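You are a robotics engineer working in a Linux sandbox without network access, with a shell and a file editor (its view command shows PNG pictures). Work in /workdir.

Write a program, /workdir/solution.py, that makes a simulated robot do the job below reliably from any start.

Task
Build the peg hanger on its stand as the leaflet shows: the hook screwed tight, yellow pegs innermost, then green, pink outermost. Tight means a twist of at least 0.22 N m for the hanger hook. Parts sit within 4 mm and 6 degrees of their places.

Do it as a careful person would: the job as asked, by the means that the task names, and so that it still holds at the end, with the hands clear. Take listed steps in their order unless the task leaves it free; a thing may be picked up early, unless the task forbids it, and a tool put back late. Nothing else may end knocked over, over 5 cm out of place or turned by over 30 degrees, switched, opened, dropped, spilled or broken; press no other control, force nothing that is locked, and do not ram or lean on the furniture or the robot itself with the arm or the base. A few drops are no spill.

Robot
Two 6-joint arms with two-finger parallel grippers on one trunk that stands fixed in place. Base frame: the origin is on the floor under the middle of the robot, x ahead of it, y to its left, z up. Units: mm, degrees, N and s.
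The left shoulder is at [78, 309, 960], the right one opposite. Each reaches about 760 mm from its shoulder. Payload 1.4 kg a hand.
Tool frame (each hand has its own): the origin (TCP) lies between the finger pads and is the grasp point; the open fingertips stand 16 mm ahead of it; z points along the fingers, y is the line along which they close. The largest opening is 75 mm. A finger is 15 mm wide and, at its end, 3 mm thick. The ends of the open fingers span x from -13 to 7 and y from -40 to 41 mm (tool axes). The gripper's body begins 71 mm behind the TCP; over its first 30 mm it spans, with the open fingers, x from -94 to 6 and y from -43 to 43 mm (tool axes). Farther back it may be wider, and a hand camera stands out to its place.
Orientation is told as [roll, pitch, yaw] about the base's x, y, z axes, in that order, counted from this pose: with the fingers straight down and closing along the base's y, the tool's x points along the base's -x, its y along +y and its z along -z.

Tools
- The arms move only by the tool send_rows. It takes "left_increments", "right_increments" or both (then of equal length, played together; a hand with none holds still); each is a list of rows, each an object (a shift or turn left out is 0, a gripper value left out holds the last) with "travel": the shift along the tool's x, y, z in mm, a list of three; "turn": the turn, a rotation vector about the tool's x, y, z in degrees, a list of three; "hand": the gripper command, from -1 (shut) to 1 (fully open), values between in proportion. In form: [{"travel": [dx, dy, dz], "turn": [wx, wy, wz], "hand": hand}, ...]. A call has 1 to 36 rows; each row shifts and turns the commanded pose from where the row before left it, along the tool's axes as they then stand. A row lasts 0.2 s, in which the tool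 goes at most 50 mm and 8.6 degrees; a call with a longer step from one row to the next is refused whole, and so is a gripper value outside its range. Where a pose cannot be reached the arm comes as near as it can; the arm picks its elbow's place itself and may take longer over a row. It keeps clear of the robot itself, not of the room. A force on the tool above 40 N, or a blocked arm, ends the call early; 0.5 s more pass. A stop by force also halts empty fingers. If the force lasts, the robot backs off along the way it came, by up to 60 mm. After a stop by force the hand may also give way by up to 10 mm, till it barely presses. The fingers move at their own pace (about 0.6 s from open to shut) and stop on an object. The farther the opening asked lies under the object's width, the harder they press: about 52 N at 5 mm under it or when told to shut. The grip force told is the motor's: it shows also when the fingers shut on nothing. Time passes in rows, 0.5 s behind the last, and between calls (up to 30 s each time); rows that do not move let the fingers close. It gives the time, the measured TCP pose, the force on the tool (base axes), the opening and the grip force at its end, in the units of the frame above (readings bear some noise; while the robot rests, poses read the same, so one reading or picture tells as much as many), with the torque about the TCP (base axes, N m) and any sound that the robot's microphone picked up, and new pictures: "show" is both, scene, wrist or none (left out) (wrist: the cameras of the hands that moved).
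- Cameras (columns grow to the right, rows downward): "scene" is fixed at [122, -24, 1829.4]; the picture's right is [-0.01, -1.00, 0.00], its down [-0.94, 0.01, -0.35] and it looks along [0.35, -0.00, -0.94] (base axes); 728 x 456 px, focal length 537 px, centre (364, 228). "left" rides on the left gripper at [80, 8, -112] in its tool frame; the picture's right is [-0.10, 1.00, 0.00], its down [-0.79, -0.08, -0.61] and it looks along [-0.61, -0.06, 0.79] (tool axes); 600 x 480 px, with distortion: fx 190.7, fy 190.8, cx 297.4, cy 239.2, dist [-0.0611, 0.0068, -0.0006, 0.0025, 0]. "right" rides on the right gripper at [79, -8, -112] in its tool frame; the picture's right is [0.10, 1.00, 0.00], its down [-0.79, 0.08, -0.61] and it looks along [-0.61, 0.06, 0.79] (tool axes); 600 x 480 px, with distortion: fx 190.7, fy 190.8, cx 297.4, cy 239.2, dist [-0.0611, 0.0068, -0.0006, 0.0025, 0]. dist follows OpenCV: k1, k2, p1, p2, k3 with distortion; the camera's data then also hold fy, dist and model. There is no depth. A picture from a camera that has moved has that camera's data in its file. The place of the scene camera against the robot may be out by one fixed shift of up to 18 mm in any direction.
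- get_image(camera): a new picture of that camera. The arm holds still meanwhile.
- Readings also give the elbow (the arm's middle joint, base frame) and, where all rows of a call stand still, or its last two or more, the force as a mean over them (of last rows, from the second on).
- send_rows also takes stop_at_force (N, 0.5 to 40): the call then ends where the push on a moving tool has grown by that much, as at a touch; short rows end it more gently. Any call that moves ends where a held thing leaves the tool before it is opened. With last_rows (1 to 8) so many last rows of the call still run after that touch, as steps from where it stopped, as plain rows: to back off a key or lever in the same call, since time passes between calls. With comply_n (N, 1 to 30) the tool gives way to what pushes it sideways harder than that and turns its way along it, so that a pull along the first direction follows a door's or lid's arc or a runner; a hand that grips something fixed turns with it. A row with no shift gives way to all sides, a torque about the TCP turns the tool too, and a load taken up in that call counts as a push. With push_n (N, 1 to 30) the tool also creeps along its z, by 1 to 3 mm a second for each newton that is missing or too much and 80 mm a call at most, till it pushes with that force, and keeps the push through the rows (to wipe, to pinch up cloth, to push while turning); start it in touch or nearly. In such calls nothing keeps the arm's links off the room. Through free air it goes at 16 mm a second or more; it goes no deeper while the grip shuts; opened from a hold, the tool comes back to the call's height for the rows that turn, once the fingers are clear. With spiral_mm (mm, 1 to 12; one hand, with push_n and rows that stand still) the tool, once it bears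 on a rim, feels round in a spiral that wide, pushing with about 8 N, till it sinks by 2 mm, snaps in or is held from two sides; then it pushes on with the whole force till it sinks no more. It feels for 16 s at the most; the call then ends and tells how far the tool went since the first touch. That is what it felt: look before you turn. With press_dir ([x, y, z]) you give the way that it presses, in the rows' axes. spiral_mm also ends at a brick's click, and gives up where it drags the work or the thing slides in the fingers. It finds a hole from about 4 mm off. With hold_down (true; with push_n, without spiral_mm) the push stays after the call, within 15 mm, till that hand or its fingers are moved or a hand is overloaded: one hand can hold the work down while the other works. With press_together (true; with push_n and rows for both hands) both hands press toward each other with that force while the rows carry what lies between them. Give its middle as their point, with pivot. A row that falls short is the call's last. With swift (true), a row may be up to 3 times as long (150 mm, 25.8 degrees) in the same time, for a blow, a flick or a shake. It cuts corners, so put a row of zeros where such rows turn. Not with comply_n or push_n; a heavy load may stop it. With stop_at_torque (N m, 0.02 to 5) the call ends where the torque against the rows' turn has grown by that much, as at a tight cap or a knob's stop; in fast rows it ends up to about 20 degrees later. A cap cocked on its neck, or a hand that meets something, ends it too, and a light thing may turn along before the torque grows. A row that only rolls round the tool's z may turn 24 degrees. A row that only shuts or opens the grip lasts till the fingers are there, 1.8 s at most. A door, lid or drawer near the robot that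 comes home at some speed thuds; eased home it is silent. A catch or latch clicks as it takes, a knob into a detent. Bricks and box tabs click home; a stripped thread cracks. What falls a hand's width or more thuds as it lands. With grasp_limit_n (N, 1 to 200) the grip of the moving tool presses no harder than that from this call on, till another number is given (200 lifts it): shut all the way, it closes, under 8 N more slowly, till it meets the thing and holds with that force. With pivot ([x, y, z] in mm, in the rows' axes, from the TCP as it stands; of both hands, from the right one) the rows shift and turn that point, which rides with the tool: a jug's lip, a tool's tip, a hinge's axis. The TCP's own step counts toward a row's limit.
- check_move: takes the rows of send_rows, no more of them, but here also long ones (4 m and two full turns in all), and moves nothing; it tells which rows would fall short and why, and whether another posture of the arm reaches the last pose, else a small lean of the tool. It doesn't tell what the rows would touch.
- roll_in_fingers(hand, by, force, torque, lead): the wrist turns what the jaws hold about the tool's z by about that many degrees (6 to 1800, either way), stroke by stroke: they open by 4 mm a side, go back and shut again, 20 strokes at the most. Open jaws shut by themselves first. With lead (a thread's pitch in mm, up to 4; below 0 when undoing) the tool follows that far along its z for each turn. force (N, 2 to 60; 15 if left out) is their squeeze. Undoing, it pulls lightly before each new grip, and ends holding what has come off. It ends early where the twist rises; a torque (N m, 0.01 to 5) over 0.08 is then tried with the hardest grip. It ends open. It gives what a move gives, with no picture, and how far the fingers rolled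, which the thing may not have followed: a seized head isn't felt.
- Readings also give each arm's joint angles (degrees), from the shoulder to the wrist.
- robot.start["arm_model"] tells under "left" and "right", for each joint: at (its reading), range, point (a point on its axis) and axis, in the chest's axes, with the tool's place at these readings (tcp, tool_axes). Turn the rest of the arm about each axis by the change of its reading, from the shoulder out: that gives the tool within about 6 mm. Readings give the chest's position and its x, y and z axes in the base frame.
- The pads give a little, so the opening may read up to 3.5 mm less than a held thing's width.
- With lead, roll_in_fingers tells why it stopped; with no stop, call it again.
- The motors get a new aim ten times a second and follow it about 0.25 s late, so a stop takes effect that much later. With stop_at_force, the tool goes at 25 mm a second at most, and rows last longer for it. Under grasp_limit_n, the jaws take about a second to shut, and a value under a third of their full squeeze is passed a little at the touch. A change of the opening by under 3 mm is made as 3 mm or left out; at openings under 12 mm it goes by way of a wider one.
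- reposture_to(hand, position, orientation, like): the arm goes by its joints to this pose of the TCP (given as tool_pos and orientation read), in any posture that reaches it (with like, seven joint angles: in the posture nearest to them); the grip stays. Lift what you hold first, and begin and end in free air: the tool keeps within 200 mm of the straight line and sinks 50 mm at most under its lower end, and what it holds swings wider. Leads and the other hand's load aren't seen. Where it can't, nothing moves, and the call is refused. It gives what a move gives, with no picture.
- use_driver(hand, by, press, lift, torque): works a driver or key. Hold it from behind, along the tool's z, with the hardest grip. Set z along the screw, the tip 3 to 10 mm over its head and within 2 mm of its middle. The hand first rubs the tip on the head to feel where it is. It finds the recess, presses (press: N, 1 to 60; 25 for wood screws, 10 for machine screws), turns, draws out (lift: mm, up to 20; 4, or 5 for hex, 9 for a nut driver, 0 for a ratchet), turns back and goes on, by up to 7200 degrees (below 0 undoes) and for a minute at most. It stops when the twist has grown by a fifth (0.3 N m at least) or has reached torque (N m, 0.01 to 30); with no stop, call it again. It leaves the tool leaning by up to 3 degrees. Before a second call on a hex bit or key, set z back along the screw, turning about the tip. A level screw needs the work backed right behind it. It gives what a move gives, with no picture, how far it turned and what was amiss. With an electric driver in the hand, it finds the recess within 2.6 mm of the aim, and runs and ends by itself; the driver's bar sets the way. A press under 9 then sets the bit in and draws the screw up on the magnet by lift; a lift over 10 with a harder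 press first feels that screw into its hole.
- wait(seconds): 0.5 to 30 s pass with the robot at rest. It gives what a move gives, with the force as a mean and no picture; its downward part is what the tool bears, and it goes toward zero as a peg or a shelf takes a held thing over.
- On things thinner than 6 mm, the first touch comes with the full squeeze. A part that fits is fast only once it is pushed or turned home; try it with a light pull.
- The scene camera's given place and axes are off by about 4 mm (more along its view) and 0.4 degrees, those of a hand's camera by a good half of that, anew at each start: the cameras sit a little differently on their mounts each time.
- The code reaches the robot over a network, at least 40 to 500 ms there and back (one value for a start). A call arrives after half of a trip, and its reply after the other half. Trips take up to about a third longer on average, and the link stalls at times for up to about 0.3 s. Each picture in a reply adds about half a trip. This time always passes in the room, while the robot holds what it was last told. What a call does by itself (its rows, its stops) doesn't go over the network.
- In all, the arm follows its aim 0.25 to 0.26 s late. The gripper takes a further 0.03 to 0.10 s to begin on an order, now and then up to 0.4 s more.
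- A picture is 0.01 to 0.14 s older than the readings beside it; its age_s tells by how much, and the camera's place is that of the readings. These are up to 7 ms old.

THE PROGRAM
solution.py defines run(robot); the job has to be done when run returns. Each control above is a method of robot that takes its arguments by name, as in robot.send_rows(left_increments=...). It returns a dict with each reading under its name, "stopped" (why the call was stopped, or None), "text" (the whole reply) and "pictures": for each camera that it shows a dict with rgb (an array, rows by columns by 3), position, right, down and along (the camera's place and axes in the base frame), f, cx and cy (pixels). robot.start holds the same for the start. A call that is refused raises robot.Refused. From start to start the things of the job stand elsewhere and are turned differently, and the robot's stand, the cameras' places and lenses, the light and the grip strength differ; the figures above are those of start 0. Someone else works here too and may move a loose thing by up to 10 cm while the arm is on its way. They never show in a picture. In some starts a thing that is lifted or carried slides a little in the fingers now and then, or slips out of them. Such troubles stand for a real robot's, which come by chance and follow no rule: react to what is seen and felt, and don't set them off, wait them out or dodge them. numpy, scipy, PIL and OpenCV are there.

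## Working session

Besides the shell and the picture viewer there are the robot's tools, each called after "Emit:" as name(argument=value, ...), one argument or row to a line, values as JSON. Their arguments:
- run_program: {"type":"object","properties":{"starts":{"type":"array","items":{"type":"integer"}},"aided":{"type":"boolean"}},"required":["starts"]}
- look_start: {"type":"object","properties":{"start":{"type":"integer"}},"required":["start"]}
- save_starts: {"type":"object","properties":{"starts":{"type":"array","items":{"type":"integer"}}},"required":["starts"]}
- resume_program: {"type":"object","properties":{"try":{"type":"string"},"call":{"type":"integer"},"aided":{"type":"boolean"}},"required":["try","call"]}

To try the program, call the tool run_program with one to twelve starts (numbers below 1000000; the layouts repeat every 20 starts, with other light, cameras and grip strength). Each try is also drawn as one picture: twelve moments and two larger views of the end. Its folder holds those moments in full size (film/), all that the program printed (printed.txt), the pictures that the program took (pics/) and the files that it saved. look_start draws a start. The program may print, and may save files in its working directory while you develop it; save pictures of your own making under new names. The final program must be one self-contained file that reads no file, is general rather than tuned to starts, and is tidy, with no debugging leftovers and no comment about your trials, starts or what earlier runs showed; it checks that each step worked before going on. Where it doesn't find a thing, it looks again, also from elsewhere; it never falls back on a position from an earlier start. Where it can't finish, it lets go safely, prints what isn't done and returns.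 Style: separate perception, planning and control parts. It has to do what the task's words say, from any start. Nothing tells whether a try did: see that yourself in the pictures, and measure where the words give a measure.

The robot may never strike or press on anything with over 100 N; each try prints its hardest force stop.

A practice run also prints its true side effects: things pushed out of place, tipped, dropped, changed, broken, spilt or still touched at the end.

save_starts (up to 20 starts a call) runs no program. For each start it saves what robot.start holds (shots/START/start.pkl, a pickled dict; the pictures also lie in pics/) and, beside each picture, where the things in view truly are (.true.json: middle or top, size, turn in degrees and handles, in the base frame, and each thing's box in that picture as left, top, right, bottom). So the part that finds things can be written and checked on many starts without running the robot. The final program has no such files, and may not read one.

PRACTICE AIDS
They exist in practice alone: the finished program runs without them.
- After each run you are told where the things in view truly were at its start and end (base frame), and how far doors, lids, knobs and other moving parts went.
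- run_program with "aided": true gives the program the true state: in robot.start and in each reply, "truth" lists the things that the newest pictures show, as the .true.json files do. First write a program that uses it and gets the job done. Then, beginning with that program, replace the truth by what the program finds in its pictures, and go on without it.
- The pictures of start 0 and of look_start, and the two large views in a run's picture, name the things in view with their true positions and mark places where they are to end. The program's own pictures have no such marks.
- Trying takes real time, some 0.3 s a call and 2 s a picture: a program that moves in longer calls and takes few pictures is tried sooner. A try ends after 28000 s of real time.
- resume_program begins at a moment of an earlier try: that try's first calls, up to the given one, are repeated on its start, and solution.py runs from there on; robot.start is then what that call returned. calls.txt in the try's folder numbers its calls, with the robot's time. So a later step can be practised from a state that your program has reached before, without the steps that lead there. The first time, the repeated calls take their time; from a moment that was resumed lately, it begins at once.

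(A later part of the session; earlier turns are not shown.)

```bash
cd /workdir && wc -l src/*.py && cat src/g_job.py
```

```text
   317 src/a_geometry.py
   139 src/b_parts.py
   408 src/c_perception.py
   449 src/d_world.py
   414 src/e_planning.py
   186 src/f_control.py
   711 src/g_job.py
  2624 total


# ======================================================================================
# The job
# ======================================================================================

PARKED = np.array([-55.0, 5, 95, 80, 90, 0])
QUARTERS, ALL_ROUND = range(0, 360, 90), range(0, 360, 15)
# Where a hand goes to look, told for the left one: x, y, z, heading and tilt.
FIRST_LOOKOUTS = ((370, 250, 960, 0, 35), (450, 330, 930, -50, 30), (400, 110, 910, -15, 40))
MORE_LOOKOUTS = ((560, 300, 930, -10, 40), (520, 170, 1000, -20, 15), (430, 30, 1000, -45, 10), (430, 420, 930, 25, 30))
# The same, from the foot of the stand.
HANGER_LOOKOUTS = ((-110, 40, 200, -10, 35), (-10, 130, 200, -65, 35))
# The torque read includes the joints' friction, so the hook is pulled well past the 0.22 N m that make it tight.
SNUG, TIGHT, AMPLY_TIGHT = 0.2, 0.35, 0.48
# How far the hub can turn either way on its tenon, how far an outer peg may lie round from its place (a degree is 2.6 mm),
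# and by how much the arms may differ in that.
HUB_PLAY, ASKEW, OUT_OF_LINE = 1.9, 0.9, 1.4
# A peg so far from the middle of a ring cannot be in it.
BESIDE_RING = 13.0


def peg_seat(base, x, y, z):
    return Seat(base, [at(x, y, z + PEG_HEAD, yaw) for yaw in ALL_ROUND], PEG_LENGTH - PEG_HEAD, -PEG_LENGTH * Z, doubt=8)


@contextlib.contextmanager
def noting_snags(carry, place):
    """Notes the arm's posture with the thing at this place, and drops the note if the work there goes well."""
    carry.limb.snags.append(carry.limb.rough_joints(place @ carry.grasp.tool))
    yield
    carry.limb.snags.pop()


@dataclass
class Step:
    """One step of the job: how to tell that it is done, how to work on it, and how many goes it may take."""
    name: str
    done: callable
    work: callable
    goes: int


class Job:
    def __init__(self, robot):
        self.robot, self.world = robot, World(robot.start)
        self.planner = Planner(self.world)
        self.hands = {side: Hand(robot, self.world, side) for side in self.world.limbs}
        new = self.world.new
        self.leaflet, self.rack, self.stand = new(LEAFLET, "white"), new(RACK, "wood"), new(STAND, "wood", loose=False)
        self.hub, self.hook, self.rails = new(HUB, "white"), new(HOOK, "white"), new(RAILS, "wood")
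        self.arms = [new(ARM, "blue") for _ in range(4)]
        self.pegs = {colour: [new(PEG, colour) for _ in range(4)] for colour in PEG_COLOURS}
        self.holes = [peg_seat(self.rack, x, y, RACK_TOP) for x, y in RACK_HOLES]
        self.tenon = Seat(self.stand, [at(z=POST_TOP, yaw=yaw) for yaw in QUARTERS], TENON_TOP - POST_TOP, np.zeros(3))
        self.sockets = [Seat(self.hub, [at(yaw=yaw) @ at(SOCKET - TONGUE, 0, HUB_TOP + ARM_THICK)],
                             -TONGUE_END - ARM_THICK, np.array([TONGUE, 0, TONGUE_END])) for yaw in QUARTERS]
        self.stud = Seat(self.hub, [at(z=STUD_TOP - 1.5, yaw=yaw) for yaw in ALL_ROUND], 1.5, np.zeros(3), screw=70)
        self.rings = {colour: [peg_seat(arm, x, 0, 0) for arm in self.arms] for colour, x in zip(PEG_COLOURS, RINGS)}
        self.outer_rings = self.rings[PEG_COLOURS[-1]]
        self.surveyed = self.inspected = self.tight = False
        self.screwed, self.dragged, self.square = 0.0, [], None
        self.latest, self.fumbles, self.absences = None, 0, 0

    # ---- The leaflet's steps

    def steps(self):
        def mounting(name, things, seats, spare=()):
            locked = not spare and self.screwed > 150
            return Step(name, lambda: locked or all(map(self.world.filled, seats)), lambda: self.mount(things, seats, spare),
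                        10 + 5 * len(seats))

        yield Step("find the parts", lambda: self.surveyed, self.survey, 4)
        yield mounting("put the hub on the stand", [self.hub], [self.tenon])
        yield mounting("put the arms into the hub", self.arms, self.sockets)
        yield Step("check the arms", lambda: self.inspected or self.hook.holder or self.screwed, self.inspect, 8)
        yield mounting("put the hook on the hub", [self.hook], [self.stud])
        yield Step("screw the hook tight", lambda: self.tight, self.tighten, 10)
        for colour, pegs in self.pegs.items():
            yield mounting(f"hang the {colour} pegs", pegs, self.rings[colour], self.holes)
        yield Step("check the hanger", lambda: self.inspected, self.inspect, 14)
        yield Step("set the hanger square", lambda: self.tight and not self.crooked(), self.true_up, 6)

    def open_steps(self):
        return [step for step in self.steps() if not step.done()]

    def build(self):
        """Works on the first open step, and after a setback gets clear and goes on, until all is done or one will not go."""
        goes, trouble = collections.Counter(), None
        for step in iter(lambda: next(iter(self.open_steps()), None), None):
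            goes[step.name] += 1
            if goes[step.name] > step.goes or isinstance(trouble, Ruin):
                print(f"Cannot {step.name}: {trouble or 'it does not come right'}.")
                break
            DUMP(f"{step.name.replace(' ', '_')}_{goes[step.name]}")
            trouble = self.attempt(step.work)
        for _ in range(4):
            if not self.attempt(self.finish):
                break
        for step in self.open_steps():
            print("Not done:", step.name)

    def attempt(self, work):
        """Does some work and gives the setback that it met, if any; a refused call or a failed sum counts as one."""
        try:
            self.recover()
            work()
        except Exception as setback:
            LOG("SETBACK", setback)
            return setback

    def finish(self):
        for thing in self.things_held():
            self.lay_aside(self.hands[thing.holder.side], thing)
        for hand in self.hands.values():
            self.park(hand)

    def next_seat(self, seats, things):
        """The seat to fill next: opposite a filled one, to keep the hanger level, or else the farthest."""
        world = self.world
        supply = np.mean([world.pose(thing)[:3, 3] for thing in things if thing.place is not None], axis=0)

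        def urgency(seat):
            spot = apply(world.pose(seat.base), seat.poses[0][:3, 3])
            opposite = seats[(seats.index(seat) + 2) % len(seats)]
            return world.occupant(seat) is not None, world.filled(opposite), spot[0] + 0.3 * norm(spot - supply)

        return max((seat for seat in seats if not world.filled(seat)), key=urgency)

    def mount(self, things, seats, spare):
        """Carries one of the things to the next seat or, where no single grasp will do, a stage nearer to it."""
        world = self.world
        carry, held = None, next((thing for thing in self.things_held()), None)
        if not held:
            self.find(things)
            if all(map(world.filled, seats)):
                return
        seat = self.next_seat(seats, things)
        if not held and world.occupant(seat) and not self.inspected:
            return self.inspect()
        if not held:
            free = [world.occupant(seat)] if world.occupant(seat) else [thing for thing in things if thing.seat not in seats]
            carry = self.plan(free, seat, spare)
            with noting_snags(carry, world.pinched(carry.thing)):
                self.pick(carry)
            held = carry.thing
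        if not carry or not self.still_possible(carry):
            carry = self.plan([held], seat, spare, Grasp(inverse(world.grip(held)), held.holder.opening + 1, 1.3))
        with noting_snags(carry, carry.goal.pose):
            self.place(carry)

    def things_held(self):
        return [thing for thing in self.world.things if thing.holder]

    def plan(self, things, seat, stopovers, grip=None):
        carry = self.planner.plan(things, seat, [other for other in stopovers if not self.world.occupant(other)], grip)
        if carry is None:
            if not grip:
                self.seek_anew(things)
            raise Setback(f"no way to bring the {things[0]} to its place")
        LOG("PLAN", carry.thing, carry.limb.side, carry.score, carry.grasp.width, self.world.pose(carry.thing)[:3, 3], carry.goal.pose[:3, 3], carry.goal.seat is seat, (carry.goal.pose @ carry.grasp.tool)[:3, 2])
        return carry

    def still_possible(self, carry):
        """Whether the thing sits in the fingers about as planned."""
        grip = self.world.grip(carry.thing)
        slip = between(carry.grasp.tool, inverse(grip))
        LOG("grip", slip)
        return norm(slip[:3]) < 4 and norm(slip[3:]) < 5 and np.isfinite(
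            ease(carry.limb, (carry.goal.pose @ inverse(grip))[None], carry.goal.depth)[0])

    def recover(self):
        """Gets both hands into free air; a thing that has given trouble time and again is laid aside."""
        for hand in self.hands.values():
            held = self.world.held_by(hand.limb)
            if held and hand.limb.opening < 3:
                self.world.forget(held)
            elif held and held.part is PEG and hand.refuge is not None:
                self.leave_threaded(held)
            held = self.world.held_by(hand.limb)
            if hand.refuge is not None:
                if not held:
                    hand.fingers(min(FULL_OPENING, max(hand.limb.opening + 10, 30)))
                hand.withdraw()
            self.fumbles += bool(held)
            if held and self.fumbles > 2:
                self.lay_aside(hand, held)

    def leave_threaded(self, peg):
        """Gives a held peg up to a ring or hole that it is deep in: drawn back, its handles would catch under the rim."""
        world = self.world
        for seat in self.holes + sum(self.rings.values(), []):
            if seat.base.place is not None and not world.occupant(seat):
                miss, place = world.misfit(peg, seat)[0], world.pose(peg)
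                if norm(miss[:2]) < BESIDE_RING and -10 < miss[2] < 22:
                    world.put(peg, at(*place[:3, 3] - miss, yaw_of(place)), spread(1.5, 3), world.locate(seat.base))
                    peg.seat, self.inspected = seat, False
                    return

    # ---- The hook

    def tighten(self):
        """Screws the hook down by quarter turns, with a new grip for each."""
        world, hand = self.world, self.hands["left"]
        for stroke in range(32):
            hook = world.pose(self.hook)
            upright = at(*hook[:3, 3], yaw_of(hook))
            grasp = max(TURNING_GRASPS, key=lambda grasp: free_turn(hand.limb, upright @ grasp.tool, hook[:3, 3]))
            tool = upright @ grasp.tool
            refuge = shifted(tool, 1.4 * way_in(tool))
            if not stroke:
                self.go(hand, refuge, FULL_OPENING)
                self.look_at_hanger(hand, self.hook)
            hand.refuge = hand.limb.joints_for(refuge)
            hand.glide(tool, 12 if stroke else 8, calming=7)
            hand.correct()
            for attempt in range(3):
                seen = self.look_at_hanger(hand, self.hook)[self.hook]
                tool = pose(upright[:3, :3], world.pose(self.hook)[:3, 3]) @ grasp.tool
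                LOG("hook", self.screwed, (inverse(world.pose(self.hub)) @ world.pose(self.hook))[:3, 3], between(hand.tool(), tool), yaw_of(world.pose(self.hub)))
                if norm(between(hand.tool(), tool)[:3]) < 2.2 + 0.5 * attempt:
                    break
                hand.settle(tool, 1.5, 2, tries=2)
            if not hand.grasp(grasp.width):
                if seen is False and self.screwed < 360:
                    self.screwed = 0.0
                    self.lose(self.hook, "has come off the hub")
                raise Setback("the hook was missed by the fingers")
            self.stroke(hand, grasp)
            hand.relax()
            hand.fingers(FULL_OPENING)
            if self.tight:
                return self.retire(hand, self.hook)
        raise Setback("the hook does not come tight")

    def stroke(self, hand, grasp):
        """Turns the hook as far as the arm can swing, or until it is tight; it drags the hub to the end of its play."""
        world, before = self.world, hand.tool()
        self.dragged.append(world.pose(self.hub))
        centre = world.pose(self.hook)[:3, 3]
        height = apply(inverse(world.pose(self.hub)), centre)[2]
        try:
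            hand.turn(centre, -np.clip(free_turn(hand.limb, before, centre) - 12, 2, 95), 2.5, SNUG)
        except Resistance:
            hub = world.pose(self.hub)
            self.square = hub @ at(yaw=HUB_PLAY + np.median([yaw_of(inverse(hub) @ other) for other in self.dragged]))
            self.tight = self.pull_tight(hand, centre)
        finally:
            angle = -between(before, hand.tool())[5]
            self.screwed += angle
            hub = world.locate(self.hub)
            local = at(z=max(HOOK_HOME, height - THREAD_PITCH * angle / 360),
                       yaw=yaw_of(inverse(hub[0]) @ hand.tool() @ inverse(grasp.tool)))
            world.put(self.hook, hub[0] @ local, (0.5, 0.5, 0.7, 0.7, 0.7, 3), hub)
            self.hook.seat = self.stud
            LOG("stroke", angle, hand.reply[hand.side + "_torque"], hand.reply[hand.side + "_ft_force"])

    def pull_tight(self, hand, centre):
        """Turns on by small steps while the torque rises; False if it does not, or the arm can go no farther."""
        torques = []
        while len(torques) < 14 and free_turn(hand.limb, hand.tool(), centre) > 3:
            hand.turn(centre, -2, 0)
            torques.append(hand.reply[hand.side + "_torque"][2])
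            LOG("pull", torques[-1], hand.limb.opening)
            if min(torques[-2:]) > TIGHT and (torques[-1] > AMPLY_TIGHT or sum(np.greater(torques, TIGHT)) > 4):
                return True
        return False

    # ---- Squaring up

    def askew(self):
        """For each arm, by how many degrees its outer ring lies round from its place."""
        back = inverse(pose(self.square[:3, :3], self.world.pose(self.hub)[:3, 3]))
        rings = {arm: apply(back @ self.world.pose(arm), RINGS[-1] * X) @ arm.seat.poses[0][:3, :3] for arm in self.arms if arm.seat}
        return {arm: np.arctan2(y, x) / RAD for arm, (x, y, _) in rings.items()}

    def centring(self):
        """The turn that brings the hanger as a whole closest to square."""
        angles = self.askew().values()
        return -(max(angles) + min(angles)) / 2

    def crooked(self):
        return max(map(abs, self.askew().values())) > ASKEW

    def true_up(self):
        """Takes hold of an outer peg where it hangs, to straighten the hanger; if an arm is out of line, of its peg."""
        askew = self.askew()
        angles = list(askew.values())
        odd = max(askew, key=lambda arm: abs(askew[arm] - np.median(angles))) if np.ptp(angles) > OUT_OF_LINE else None
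< truncated lines 299-415 >
...self.world.pose(self.stand)[:3, 3], yaw_of(self.world.pose(self.stand)))

    def inspect(self):
        """Looks at the hanger from all sides; a part that no picture shows in its place counts as lost."""
        world, parts = self.world, self.hanger()
        looks = [self.look_at_hanger(hand, *parts) for hand in self.visits(HANGER_LOOKOUTS, world.pose(self.stand)[:3, 3])]
        for part in parts:
            verdicts = [seen[part] for seen in looks]
            LOG("INSPECT", part, verdicts)
            if part.part is PEG or not self.screwed:
                if False in verdicts and True not in verdicts:
                    self.lose(part, "is no longer in its place")
                if world.stack(part) == [part]:
                    world.judge(part)
        if self.tight:
            self.look_down(self.overview())
            LOG("ABOVE", np.array(list(self.askew().values())), np.array([yaw_of(world.pose(arm)) for arm in self.arms]).round())
        self.inspected = True

    def find(self, things):
        """Looks for those things whose place is unknown, from above and then with each hand."""
        if all(thing.place is not None for thing in things):
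            return
        LOG("FIND", [str(thing) for thing in things if thing.place is None])
        for view in itertools.chain([self.overview()], self.tour(MORE_LOOKOUTS), self.tour(FIRST_LOOKOUTS)):
            self.search(view, fallen=True)
            if all(thing.place is not None for thing in things):
                return
        raise Setback(f"the {next(thing for thing in things if thing.place is None)} is nowhere to be seen")

    def seek_anew(self, things):
        """Looks over the whole table again, and trusts nothing that was seen of those things that lie loose."""
        for thing in things:
            if not thing.seat:
                self.world.forget(thing)
        for view in itertools.chain([self.overview()], self.tour(FIRST_LOOKOUTS)):
            self.search(view, fallen=True)

    def look(self, hand, *things, passing=()):
        """Takes a hand's picture, seeks the stand and these things in it, and measures some others in passing."""
        self.latest, sought = hand.view(), (self.stand, *things)
        things = dict.fromkeys(thing for thing in (*sought, *passing) if thing and thing.place is not None)
        return {thing: self.world.measure(self.latest, thing, KNOCK if thing in sought else None) for thing in things}

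    def look_at_hanger(self, hand, *things):
        """The same for the hanger, which sits loosely on the stand and may have rocked, as may its arms."""
        frame = [thing for thing in self.hanger() if thing.part in (HUB, ARM)]
        for thing in frame:
            if thing is self.hub:
                self.world.jostle(thing, (0.1, 0.1, 0.1, 0.7, 0.7, 1))
            else:
                self.world.jostle(thing, (0.05, 0.05, 0.05, 0.1, 0.1, 0.4), TONGUE * X)
        if self.tight:
            self.world.align(self.hub, self.square, HUB_PLAY)
        seen = self.look(hand, *things, passing=frame[::-1])
        verdicts = [seen[thing] for thing in frame]
        self.absences = self.absences + 1 if self.screwed and False in verdicts and True not in verdicts else 0
        if self.absences:
            raise (Ruin if self.absences > 2 else Setback)("the hanger is not on its stand")
        return seen

    def look_down(self, view):
        """Measures the finished hanger in a picture from above, which alone tells well how its arms point."""
        world = self.world
        world.jostle(self.hub, (0.1, 0.1, 0.1, 0.5, 0.5, 2))
        for arm in self.arms:
            world.jostle(arm, (0.2, 0.2, 0, 0, 0, 1.7), TONGUE * X)
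        for thing in (self.rack, *self.hanger()):
            if thing.part is PEG:
                world.jostle(thing, (1, 1, 0, 0, 0, 0))
                world.tie(thing, thing.seat, 1.2)
            world.measure(view, thing)

    def look_at_seat(self, hand, seat, thing=None):
        """The same for a seat and the thing in it, or for a thing on the table."""
        if seat and seat not in self.holes:
            return self.look_at_hanger(hand, seat.base, thing)
        return self.look(hand, seat.base if seat else thing, passing=[thing] + self.nearby(thing) if thing else ())

    def lose(self, thing, why):
        """Forgets where a thing was, hunts the latest picture for it, and breaks off the step."""
        self.world.forget(thing)
        self.search(self.latest, fallen=True)
        raise Setback(f"the {thing} {why}")

    def nearby(self, thing, count=2):
        place = self.world.pose(thing)[:3, 3]
        others = [other for other in self.world.known(thing, self.leaflet, self.rails) if not other.holder]
        return sorted(others, key=lambda other: norm(self.world.pose(other)[:3, 3] - place))[:count]

    def hanger(self):
        """The parts that are on the stand, the hub first."""
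        return self.world.stack(self.stand)[1:]

    # ---- Moving

    def go(self, hand, tool, opening=None):
        for other in self.hands.values():
            if other is not hand:
                self.park(other)
        self.travel(hand, hand.limb.joints_for(tool), opening)

    def travel(self, hand, joints, opening=None):
        waypoints = self.planner.route(hand.limb, joints, opening)
        if waypoints is None:
            raise Setback("no clear way")
        hand.sweep(waypoints, opening)

    def park(self, hand):
        if np.abs(hand.target - PARKED).max() > 3:
            self.travel(hand, PARKED)

    @staticmethod
    def standoff(tool, thing):
        """Where an empty hand waits before it takes the thing at this pose, and after it lets go."""
        return shifted(tool, way_in(tool) * (1 if thing.part in (PEG, ARM) else 1.4))

    def retire(self, hand, thing):
        hand.refuge = hand.limb.joints_for(self.standoff(hand.tool(), thing))
        hand.withdraw()

    def pick(self, carry):
        hand, thing, seat = self.hands[carry.limb.side], carry.thing, carry.thing.seat
        place = self.take_hold(carry)
        if seat and thing.part is PEG:
            self.draw(hand, thing, place)
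        hand.withdraw()
        self.check_grip(hand, thing)

    def take_hold(self, carry):
        """Lines the fingers up on a thing by sight and shuts them; gives the pose that the thing had."""
        world, hand, thing, grasp = self.world, self.hands[carry.limb.side], carry.thing, carry.grasp
        planned, seat = world.pinched(thing) @ grasp.tool, thing.seat
        away = way_out(seat.depth if seat else 0, planned)
        self.go(hand, self.standoff(planned, thing), self.planner.opening(thing, grasp))
        hand.refuge = hand.target
        for attempt in range(5):
            seen = self.look_at_seat(hand, seat, thing)[thing]
            if not attempt and (seen is False or not (seen or seat)):
                self.lose(thing, "is not where it was")
            goal = world.pinched(thing) @ grasp.tool
            if seat and thing.part is PEG:
                goal = pose(planned[:3, :3], goal[:3, 3])
            moved, miss = between(planned, goal), between(hand.tool(), goal)
            LOG("pick", miss, moved)
            if seen is False or norm(moved[:3]) > (14 if attempt else 8) or norm(moved[3:]) > 8:
                raise Setback(f"the {thing} has moved")
            if not attempt:
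                hand.settle(shifted(goal, 5 * Z), 4, 4, tries=1)
            elif norm(miss[:2]) > 1.5 + 0.3 * attempt or abs(miss[2]) > 1 + 0.3 * attempt:
                hand.settle(goal, 1.8, 1.5)
            else:
                break
        if not hand.grasp(grasp.width):
            self.lose(thing, "was missed by the fingers")
        self.fumbles = 0
        place, tool = world.pinched(thing), hand.tool()
        centred = shifted(place, tool[:3, 1] * (tool[:3, 1] @ (tool[:3, 3] - (place @ grasp.tool)[:3, 3])))
        world.put(thing, centred, spread(1.2, 2), world.locate(thing), hand.limb)
        hand.refuge = hand.limb.joints_for(shifted(tool, place[:3, 3] - centred[:3, 3] + away))
        return place

    def draw(self, hand, peg, home):
        """Eases a peg's handles up into its hole; off the middle, they catch under the rim."""
        def lacking(rise):
            return apply(home, (rise - PEG_HANDLES) * Z) - apply(self.world.pose(peg), -PEG_HANDLES * Z)

        for attempt in range(6):
            hand.glide(shifted(hand.tool(), lacking(12)), 3, calming=4)
            hand.correct()
            LOG("draw", attempt, lacking(12))
            hand.glide(shifted(hand.tool(), lacking(28)), 0.7, calming=3, wobble=1.2 + 0.6 * attempt)
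            LOG("draw", attempt, lacking(28), hand.reply[hand.side + "_ft_force"])
            if lacking(23)[2] < 0:
                return
        raise Setback(f"the {peg} does not come out")

    def check_grip(self, hand, thing, seat=None, shift=SLIP):
        self.look_at_seat(hand, seat)
        grip, seen = self.world.grip(thing), self.world.measure(self.latest, thing, shift)
        if hand.limb.opening < 3 or seen is False and shift is SLIP or norm(between(grip, self.world.grip(thing))[3:]) > SWING:
            raise Setback(f"the {thing} is not in the fingers as it should be")

    def place(self, carry):
        world, hand, thing, seat = self.world, self.hands[carry.limb.side], carry.thing, carry.goal.seat
        if seat:
            local = min(seat.poses, key=lambda local: norm(between(world.pose(seat.base) @ local, carry.goal.pose)))
            self.insert(hand, thing, seat, local)
            if seat.base in self.arms:
                self.centre(hand, thing, seat)
        else:
            self.set_down(hand, thing, carry.goal.pose)
        self.let_go(carry, seat)

    def let_go(self, carry, seat):
        """Leaves a thing in its seat, the hook after a first turn, or on the table, and sees that it stays."""
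        world, hand, thing = self.world, self.hands[carry.limb.side], carry.thing
        place, jacobian = world.locate(thing)
        world.put(thing, place, spread(1.2, 2), (place, jacobian))
        thing.seat, self.inspected = seat, False
        if seat is self.stud:
            self.screwed, self.dragged = 0.0, []
            self.stroke(hand, carry.grasp)
        hand.relax()
        hand.fingers(self.planner.opening(thing, carry.grasp))
        if thing in self.hanger():
            world.jostle(self.hub, (0.3, 0.3, 0.2, 1.5, 1.5, 1))
        self.retire(hand, thing)
        if self.look_at_seat(hand, seat, thing)[thing] is False:
            self.lose(thing, "did not stay where it was put")
        LOG("PLACED", thing, between(carry.goal.pose, world.pose(thing)))
        if seat:
            world.judge(thing)

    def set_down(self, hand, thing, goal):
        tool = goal @ inverse(self.world.grip(thing))
        self.go(hand, shifted(tool, 0.7 * way_out(0, tool)))
        hand.refuge = hand.target
        self.check_grip(hand, thing)
        hand.glide(shifted(goal, -2 * Z) @ inverse(self.world.grip(thing)), 4, 1)

    def lay_aside(self, hand, thing):
        """Lets a held thing down on a free part of the table, where it has to be found anew.

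        Once it touches, the grip is eased, so that it turns between the pads until it lies.
        """
        tool, sinking = self.planner.resting_place(hand.limb, thing)
        above = shifted(tool, way_in(tool))
        if norm(between(hand.tool(), above)) > 50:
            self.go(hand, above)
        hand.refuge = hand.target
        hand.glide(tool)
        self.world.forget(thing)
        try:
            hand.glide(shifted(tool, -sinking * Z), 3, calming=4, grasp_limit_n=2)
        finally:
            hand.fingers(FULL_OPENING, grasp_limit_n=200)
        hand.withdraw()

    def insert(self, hand, thing, seat, local):
        """Lines a held thing up over its seat by sight, and works it in with a light touch."""
        world, peg = self.world, thing.part is PEG

        def home():
            return world.pose(seat.base) @ local

        def tool_for(place, rise, probe=np.zeros(6)):
            return place @ nudge(at(*seat.tip + rise * Z), probe) @ at(*-seat.tip) @ inverse(world.grip(thing))

        def tip_miss():
            return apply(inverse(home()) @ world.pose(thing), seat.tip) - seat.tip

        def astray():
            """Whether the thing has slid off the seat's mouth."""
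            at_mouth = seat.tip + max(0, seat.depth - tip_miss()[2]) * Z
            return norm((apply(inverse(home()) @ world.pose(thing), at_mouth) - seat.tip)[:2]) > (BESIDE_RING if peg else seat.doubt + 0.8)

        def hover(slack):
            for attempt in range(4):
                hand.settle(tool_for(home(), seat.depth + 8), slack, 3.5, apply(home(), seat.tip + (seat.depth + 8) * Z), 2)
                self.check_grip(hand, thing, seat)
                LOG("hover", tip_miss(), between(home(), world.pose(thing))[3:])
                if norm(tip_miss()[:2]) < slack + 0.3 * attempt:
                    break
            return home()

        def sink(aim, rise, stride, probes):
            """Goes down until the tip is no higher than this; where it is held up, goes on with the next probe.

            A ring gives way to a peg, so a peg keeps to its first aim.
            """
            for stall, probe in enumerate(probes):
                before = np.inf
                while tip_miss()[2] < before - 2:
                    before = tip_miss()[2]
                    tool = tool_for(aim if peg else home(), max(rise, before - stride), probe)
                    hand.glide(tool, stride / 6, (not peg) + stall / 2, 5)
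                    self.check_grip(hand, thing, seat, PIVOT)
                    LOG("sink", stall, tip_miss(), between(home(), world.pose(thing))[3:], between(aim, home()))
                    if astray():
                        return False
                    if tip_miss()[2] < rise + (4 if peg else 2.5):
                        return True
            return False

        bearings = rot(np.outer(137 * np.arange(10), Z)) @ X
        spiral = [np.r_[0.6 * np.sqrt(n) * bearing, 0, 0, (0, 0, 2, -2)[n % 4] * (1 + n // 4)] for n, bearing in enumerate(bearings)]
        rocking = (np.r_[tip_miss()[:2], 0, 2.2 * bearing] for bearing in bearings)
        self.go(hand, tool_for(home(), seat.depth + 18))
        hand.refuge = hand.target
        self.check_grip(hand, thing, seat)
        for first in range(0, len(spiral), 2):
            aim = hover({PEG: 2.2, HOOK: 1}.get(thing.part, 1.5))
            if sink(aim, max(seat.depth - (9 if peg else 6), 0), 20 if peg else 16, spiral[first:first + 2]):
                if sink(aim, 0, 14 + seat.depth / 3.5, spiral[:6 if peg else 1]) or not peg and sink(aim, 0, 5, rocking):
                    return
                break
        raise Setback(f"the {thing} does not go in")


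def run(robot):
    Job(robot).build()


def DUMP(*arguments):
    pass
```

```bash
cd /workdir && cat dev/hooks.py dev/full.py dev/sb.sh dev/rp.py dev/truth.py; cat /tmp/t4.py
```

```text
"""development logging"""
import lib,time,pickle,traceback
from lib import *
T0=time.time();F=open('log.txt','w');J=None;N=[0];buf=[];CALLS=[0,0.]
def log(*a):
    if a and a[0]=="SETBACK" and not isinstance(a[1],Setback):a=a+(traceback.format_exc(),)
    if buf:print('   see',' | '.join(buf),file=F);buf.clear()
    if a:print(f'[{CALLS[1]:.0f}]',*[f'{x:.2f}' if isinstance(x,(float,np.floating)) else x for x in a],file=F,flush=True)
def trace(view,thing,fit,place,expected):
    if fit:d=between(place,fit.pose);s=d+fit.pull;buf.append(f'{thing.part.name} {fit.quality:.2f}/{fit.seen:.1f}/{fit.evidence:.0f} {norm(d[:3]):.1f} X{s@np.linalg.solve(expected+fit.covariance,s):.0f}')
    else:buf.append(thing.part.name+' -')
def show(view,things):
    W=J.world
    if not hasattr(view,'n'):
        log();N[0]+=1;view.n=N[0];view.shown=set();view.png=cv2.imencode('.png',np.clip(view.image,0,255).astype(np.uint8))[1];buf.insert(0,f'#{N[0]}')
    view.shown|=set(things);view.pose=W.camera(view)[0]
    pickle.dump(dict(camera=view.camera,jpg=view.png,pose=view.pose,told=view.told,focal=view.focal,middle=view.middle,dist=view.distortion,things=[(t.part.name,t.colour,W.pose(t),bool(t.holder),t in view.shown) for t in W.known()],tools={k:(l.tool()[0],l.opening) for k,l in W.limbs.items()}),open(f'v{view.n:03d}.pkl','wb'))
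_measure,_search=World.measure,Job.search
def measure(self,view,thing,*a):
    if not hasattr(view,'n'):show(view,[])
    r=_measure(self,view,thing,*a);show(view,[thing]);return r
def search(self,view,*a,**k):
    if not hasattr(view,'n'):show(view,[])
    before=set(self.world.known());_search(self,view,*a,**k);show(view,self.world.known())
    for t in set(self.world.known())-before:
        if self.surveyed:P=self.world.pose(t);log('FOUND',t,P[:3,3],P[2,:3],yawof(P),'seat' if t.seat else '')
World.measure,Job.search=measure,search
KNOWN=("time","left_","right_","chest","left joints allow","right joints allow")
def note(hand,reply):
    CALLS[1]=reply['time']
    extra=[l for l in reply['text'].splitlines() if not l.startswith(KNOWN)]
    if extra and not all(l.startswith(('Done','Moved','done')) for l in extra):
        if extra!=note.last:log('TEXT',hand.side,extra,*([reply[hand.side+k] for k in('_ft_force','_torque','_tool_pos')]+[hand.tool()[:3,3]] if reply['stopped'] else []))
        note.last=extra
note.last=None
def seats():return [J.tenon,J.stud]+J.holes+J.sockets+sum(J.rings.values(),[])
def dump(name):
    W=J.world;S=seats();name=f'd{J.robot.calls:04d}_{name}'
    pickle.dump(dict(flags={k:getattr(J,k) for k in('surveyed','inspected','tight','screwed','square','dragged')},tables=W.table_colours,mean=W.belief.mean,cov=W.belief.covariance,things=[(t.place,t.holder and t.holder.side,t.seat and S.index(t.seat),t.home) for t in W.things],hands={k:(h.aim,h.target,h.misses,h.limb.joints,h.limb.opening,h.refuge) for k,h in J.hands.items()}),open(name+'.pkl','wb'));log('DUMP',name,'call',J.robot.calls,'real',round(time.time()-T0),'cpu',round(time.process_time()))
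lib.LOG=log;lib.TRACE=trace;lib.NOTE=note;lib.DUMP=dump
class Counted:
    def __init__(s,robot,start):s.robot,s.start,s.calls,s.Refused=robot,start,0,robot.Refused
    def __getattr__(s,k):
        s.calls+=1;return getattr(s.robot,k)
def job(robot):
    global J
    pickle.dump(dict(robot.start),open('start.pkl','wb'))
    J=Job(Counted(robot,robot.start));return J
def restore(robot,path,start):
    global J
    J=Job(Counted(robot,pickle.load(open(start,'rb'))));W=J.world;d=pickle.load(open(path,'rb'));S=seats()
    W.belief.mean,W.belief.covariance=d['mean'],d['cov'];W.table_colours=d.get('tables',{})
    for t,(p,h,s,*o) in zip(W.things,d['things']):t.place,t.holder,t.seat,t.home=p,h and W.limbs[h],None if s is None else S[s],(o or [True])[0]
    J.__dict__.update(d.get('flags',{}))
    for k,h in J.hands.items():h.aim,h.target,h.misses,h.limb.joints,h.limb.opening,h.refuge=d['hands'][k];h.reply=robot.start
    return J
import sys;sys.path.insert(0,'/workdir/dev')
import hooks
from hooks import *
def run(robot):
    J=job(robot)
    try:J.build()
    except Exception:log(traceback.format_exc());print(traceback.format_exc())
    log('END')
for d in runs/$1_*; do echo "== $d $(tail -1 $d/log.txt | cut -c1-20) $(cat $d/printed.txt | head -2 | tr '\n' ' ')"; grep -E "SETBACK|FIND|FOUND|JUDGE.*False|Traceback|thud|crack" $d/log.txt | cut -c1-130 | head -${2:-12}; done
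"""replays the survey of a built run from its pictures: rp.py run start"""
import sys,os,glob,json;sys.path.insert(0,'/workdir/dev')
os.chdir('/tmp')
import hooks
from hooks import *
from PIL import Image
def picture(f):
    d=json.load(open(f[:-4]+'.json'));d['rgb']=np.array(Image.open(f).convert('RGB'));return d
def replay(run,start):
    fs=sorted(glob.glob(f'/workdir/runs/{run}_start{start}/pics/*.png'),key=lambda f:int(f.split('/')[-1].split('_')[0]))[3:]
    class R:
        Refused=Exception
        def get_image(camera):
            f=fs.pop(0);assert camera in f,(camera,f);return dict(pictures={camera:picture(f)})
    R.start=pickle.load(open(f'/workdir/shots/{start}/start.pkl','rb'))
    J=job(R);J.go=lambda *a:None;J.travel=lambda *a:None
    for h in J.hands.values():h.sweep=lambda *a,h=h:h.limb.note(PARKED)
    return J,fs
"""true end places of the green and pink pegs"""
import numpy as np
T={'060_start212':[(612,-76),(458,76),(458,-76),(612,76),(430,-104),(641,-104),(640,104)],
'060_start216':[(459,77),(611,-77),(458,-75),(612,77),(429,-103),(640,-105),(640,105)],
'060_start224':[(459,-76),(611,-77),(458,76),(611,76),(431,-104),(640,-106),(640,105)],
'060_start225':[(459,76),(457,-76),(611,-77),(612,75),(430,103),(639,-106),(640,104)],
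'060_start226':[(457,75),(459,-76),(612,-76),(610,77),(428,103),(641,-104),(638,106)],
'060_start227':[(457,76),(459,-76),(611,-76),(610,77),(430,-105),(429,103),(638,106)],
'060_start228':[(459,-76),(459,77),(611,-77),(610,77),(429,-105),(431,105),(639,104)],
'060_start229':[(459,77),(610,-78),(457,-75),(612,76),(428,-102),(431,106),(641,104)],
'060_start230':[(611,-77),(459,-77),(458,75),(609,79),(640,-105),(431,-106),(637,107)],
'060_start231':[(460,-77),(613,-75),(457,75),(610,77),(642,-104),(428,103),(638,105)],
'060_start232':[(459,-77),(611,-76),(458,76),(612,76),(640,-105),(430,105),(641,105)],
'060_start239':[(459,77),(611,-76),(457,-75),(613,76),(429,-102),(640,-104),(642,103)],
'061_start48213':[(460,-77),(458,75),(614,-74),(611,76),(428,103),(643,-101),(640,105)],
'061_start702354':[(461,-78),(457,75),(616,-72),(610,78),(434,-107),(428,103),(638,106)]}
def angles(run):
    d=np.array(T[run],float)-(535,0);a=np.degrees(np.arctan2(d[:,1],d[:,0]));w=np.linalg.norm(d,axis=1)**2
    return np.array([np.average(((a-c+180)%360-180)[m],weights=w[m]) for c in (45,135,-135,-45) for m in [np.abs((a-c+180)%360-180)<20]])
import sys;sys.path.insert(0,'/workdir/dev')
from rp import *
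start=int(sys.argv[1])
J,fs=replay('061',start)
J.survey();W=J.world
S=W.pose(J.stand);print('stand',S[:3,3],yawof(S))
S=at(*S[:3,3],45)
W.put(J.hub,S@J.tenon.poses[0],spread(.3,1),W.locate(J.stand));J.hub.seat=J.tenon
for a,s in zip(J.arms,J.sockets):W.put(a,W.pose(J.hub)@s.poses[0],spread(.5,1),W.locate(J.hub));a.seat=s
W.put(J.hook,W.pose(J.hub)@at(z=HOOK_HOME),spread(1,1))
for c in PEG_COLOURS:
    for p,r in zip(J.pegs[c],J.rings[c]):W.put(p,W.pose(r.base)@r.poses[0],spread(1,1),W.locate(r.base))
print([round(yawof(W.pose(a))) for a in J.arms])
for f in fs[-int(sys.argv[2]):]:
    cam=f.split('_')[-1][:-4]
    if cam=='scene':continue
    for k,l in W.limbs.items():
        if k!=cam:l.note(PARKED)
    v=W.view(cam,picture(f));W.limbs[cam].opening=40
    W.jostle(J.hub,(.1,.1,.1,.7,.7,1))
    for a in J.arms:W.jostle(a,(.05,.05,.05,.1,.1,1),TONGUE*X)
    r=[W.measure(v,t,KNOCK if t is J.stand else None) for t in (J.stand,*J.arms,J.hub)]
    print(f.split('/')[-1][:-4],W.limbs[cam].tool()[0][:3,3].round(),''.join('+' if x else '.' for x in r),np.array([(yawof(W.pose(a))-45+45)%90-45 for a in J.arms]).round(1))
```

```bash
cd /workdir && sed -n 285,420p src/g_job.py
```

```text
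    def true_up(self):
        """Takes hold of an outer peg where it hangs, to straighten the hanger; if an arm is out of line, of its peg."""
        askew = self.askew()
        angles = list(askew.values())
        odd = max(askew, key=lambda arm: abs(askew[arm] - np.median(angles))) if np.ptp(angles) > OUT_OF_LINE else None
        LOG("TRUE UP", np.array(angles), odd and self.arms.index(odd))
        carry = self.planner.handle([self.world.occupant(ring) for ring in self.outer_rings if odd in (None, ring.base)])
        if carry is None:
            raise Setback("no way to take hold of the hanger")
        hand, peg, ring = self.hands[carry.limb.side], carry.thing, carry.thing.seat
        with noting_snags(carry, self.world.pose(peg)):
            self.take_hold(carry)
            if odd:
                self.steer(hand, peg, ring, lambda: self.pulling(odd))
            self.steer(hand, peg, ring, self.centring)
            self.let_go(carry, ring)

    def pulling(self, arm):
        """The turn that takes the hanger to the end of its play, and this arm a little farther, into line with the rest."""
        askew = self.askew()
        own, rest = askew.pop(arm), np.median(list(askew.values()))
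        side, lacking = np.sign(rest - own), abs(rest - own)
        return side * (max(HUB_PLAY - side * rest, 0) + min(lacking, 1)) if lacking > OUT_OF_LINE / 3 else 0

    def steer(self, hand, peg, ring, wanted):
        """Looks and swings the hanger by the turn that is then wanted, until hardly any is."""
        for _ in range(6):
            self.check_grip(hand, peg, ring, PIVOT)
            self.look_down(self.scene())
            LOG("tie", self.world.misfit(peg, ring)[0], np.array(list(self.askew().values())))
            self.world.tie(peg, ring, 3)
            LOG("askew", self.arms.index(ring.base), np.array(list(self.askew().values())), wanted(), between(hand.tool(), hand.limb.chain(hand.target)[0])[:3])
            if abs(wanted()) < ASKEW / 4:
                return
            self.swing(hand, peg, wanted())

    def centre(self, hand, peg, ring):
        """Leaves the hanger in the middle of its play, where the next touch turns it rather than twists an arm."""
        self.world.jostle(self.hub, (0, 0, 0, 0, 0, 2))
        self.world.tie(peg, ring, 3)
        if abs(self.centring()) > ASKEW / 2:
            self.swing(hand, peg, np.clip(self.centring(), *both(HUB_PLAY)))

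    def swing(self, hand, peg, angle):
        """Turns the hanger on its stand, with a peg in its ring for a handle."""
        spot, centre = self.world.pose(peg), self.world.pose(self.hub)[:3, 3]
        before, shift = hand.tool(), between(spot, swung(spot, centre, angle))[:3]
        hand.glide(shifted(hand.limb.chain(hand.target)[0], shift), 2, calming=6)
        self.world.swing(self.hub, angle * np.clip(between(before, hand.tool())[:3] @ shift / (shift @ shift), 0, 1))

    # ---- Looking

    def search(self, view, fallen=False):
        """Hunts a picture for all things whose place is unknown: where they belong or, if asked, lying anyhow."""
        world = self.world
        for thing in (self.leaflet, self.rack, self.stand):
            world.discover(view, [thing], thing.part.rests)
        for thing in (self.hub, self.hook):
            world.discover(view, [thing], [at()])
        if self.surveyed:
            world.discover(view, self.arms, [at(z=ARM_THICK)], support=self.rails)
            for things, seat in [([self.hub], self.tenon), *((self.arms, socket) for socket in self.sockets), ([self.hook], self.stud)]:
                world.expect(view, things, seat)
        else:
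            world.discover(view, self.arms, [at(z=RAIL_TOP + ARM_THICK)])
        world.read_holes(view, self.holes + (sum(self.rings.values(), []) if self.tight else []), self.pegs)
        for things in ([self.hub], self.arms, [self.hook], *self.pegs.values()) if fallen else ():
            for support in [None] + [self.rack] * (self.rack.place is not None):
                world.discover(view, things, things[0].part.rests, PROPPED, support)

    def scene(self):
        return self.world.view("scene", self.robot.get_image(camera="scene")["pictures"]["scene"])

    def overview(self):
        for hand in self.hands.values():
            self.park(hand)
        return self.scene()

    def visits(self, lookouts, origin=(0, 0, 0)):
        """Brings each hand in turn to each of these places."""
        for side, sign in (("right", -1), ("left", 1)):
            hand = self.hands[side]
            for x, y, z, heading, tilt in lookouts:
                self.go(hand, lookout(hand.limb, np.add(origin, (x, sign * y, z)), sign * heading, tilt), FULL_OPENING)
                yield hand

    def tour(self, lookouts):
        """Hand pictures from these places; known things are measured in them, or forgotten if they are not there."""
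        world = self.world
        for hand in self.visits(lookouts):
            view = hand.view()
            for thing in sorted(world.known(self.rails), key=lambda thing: (thing is not self.stand, thing.part is PEG)):
                if thing.place is not None and norm(world.pose(thing)[:3, 3] - view.told[:3, 3]) < 480 + thing.part.body.radius:
                    if world.measure(view, thing, None if thing.seat in self.holes else KNOCK) is False:
                        if thing.loose and not thing.seat:
                            world.forget(thing)
            yield view

    def survey(self):
        world = self.world
        self.search(self.scene())
        for hand in self.hands.values():
            hand.sweep([PARKED])
        self.search(self.scene())
        for view in self.tour(FIRST_LOOKOUTS):
            world.calibrate(view)
            self.search(view)
        self.find([self.stand, self.rack, self.hub, self.hook, *self.arms, *itertools.chain(*self.pegs.values())])
        self.study_stand(self.hands["left"])
        middle = np.mean([world.pose(arm)[:3, 3] for arm in self.arms], axis=0)
        world.put(self.rails, at(*middle[:2], TABLE, yaw_of(world.pose(self.arms[0]))), RESTING, world.locate(self.arms[0]))
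        self.surveyed = True

    def study_stand(self, hand):
        for index, heading in enumerate((-20, -55)):
            self.go(hand, lookout(hand.limb, self.world.pose(self.stand)[:3, 3] + (TENON_TOP + 35) * Z, heading, 35), FULL_OPENING)
            view = hand.view()
            if not self.world.measure(view, self.stand, KNOCK):
                raise Setback("the stand is not where it seemed")
            if not index:
                self.world.square_up(view, self.stand)
            LOG("STAND", self.world.pose(self.stand)[:3, 3], yaw_of(self.world.pose(self.stand)))

    def inspect(self):
        """Looks at the hanger from all sides; a part that no picture shows in its place counts as lost."""
        world, parts = self.world, self.hanger()
        looks = [self.look_at_hanger(hand, *parts) for hand in self.visits(HANGER_LOOKOUTS, world.pose(self.stand)[:3, 3])]
        for part in parts:
            verdicts = [seen[part] for seen in looks]
            LOG("INSPECT", part, verdicts)
            if part.part is PEG or not self.screwed:
                if False in verdicts and True not in verdicts:
                    self.lose(part, "is no longer in its place")
                if world.stack(part) == [part]:
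                    world.judge(part)
        if self.tight:
```

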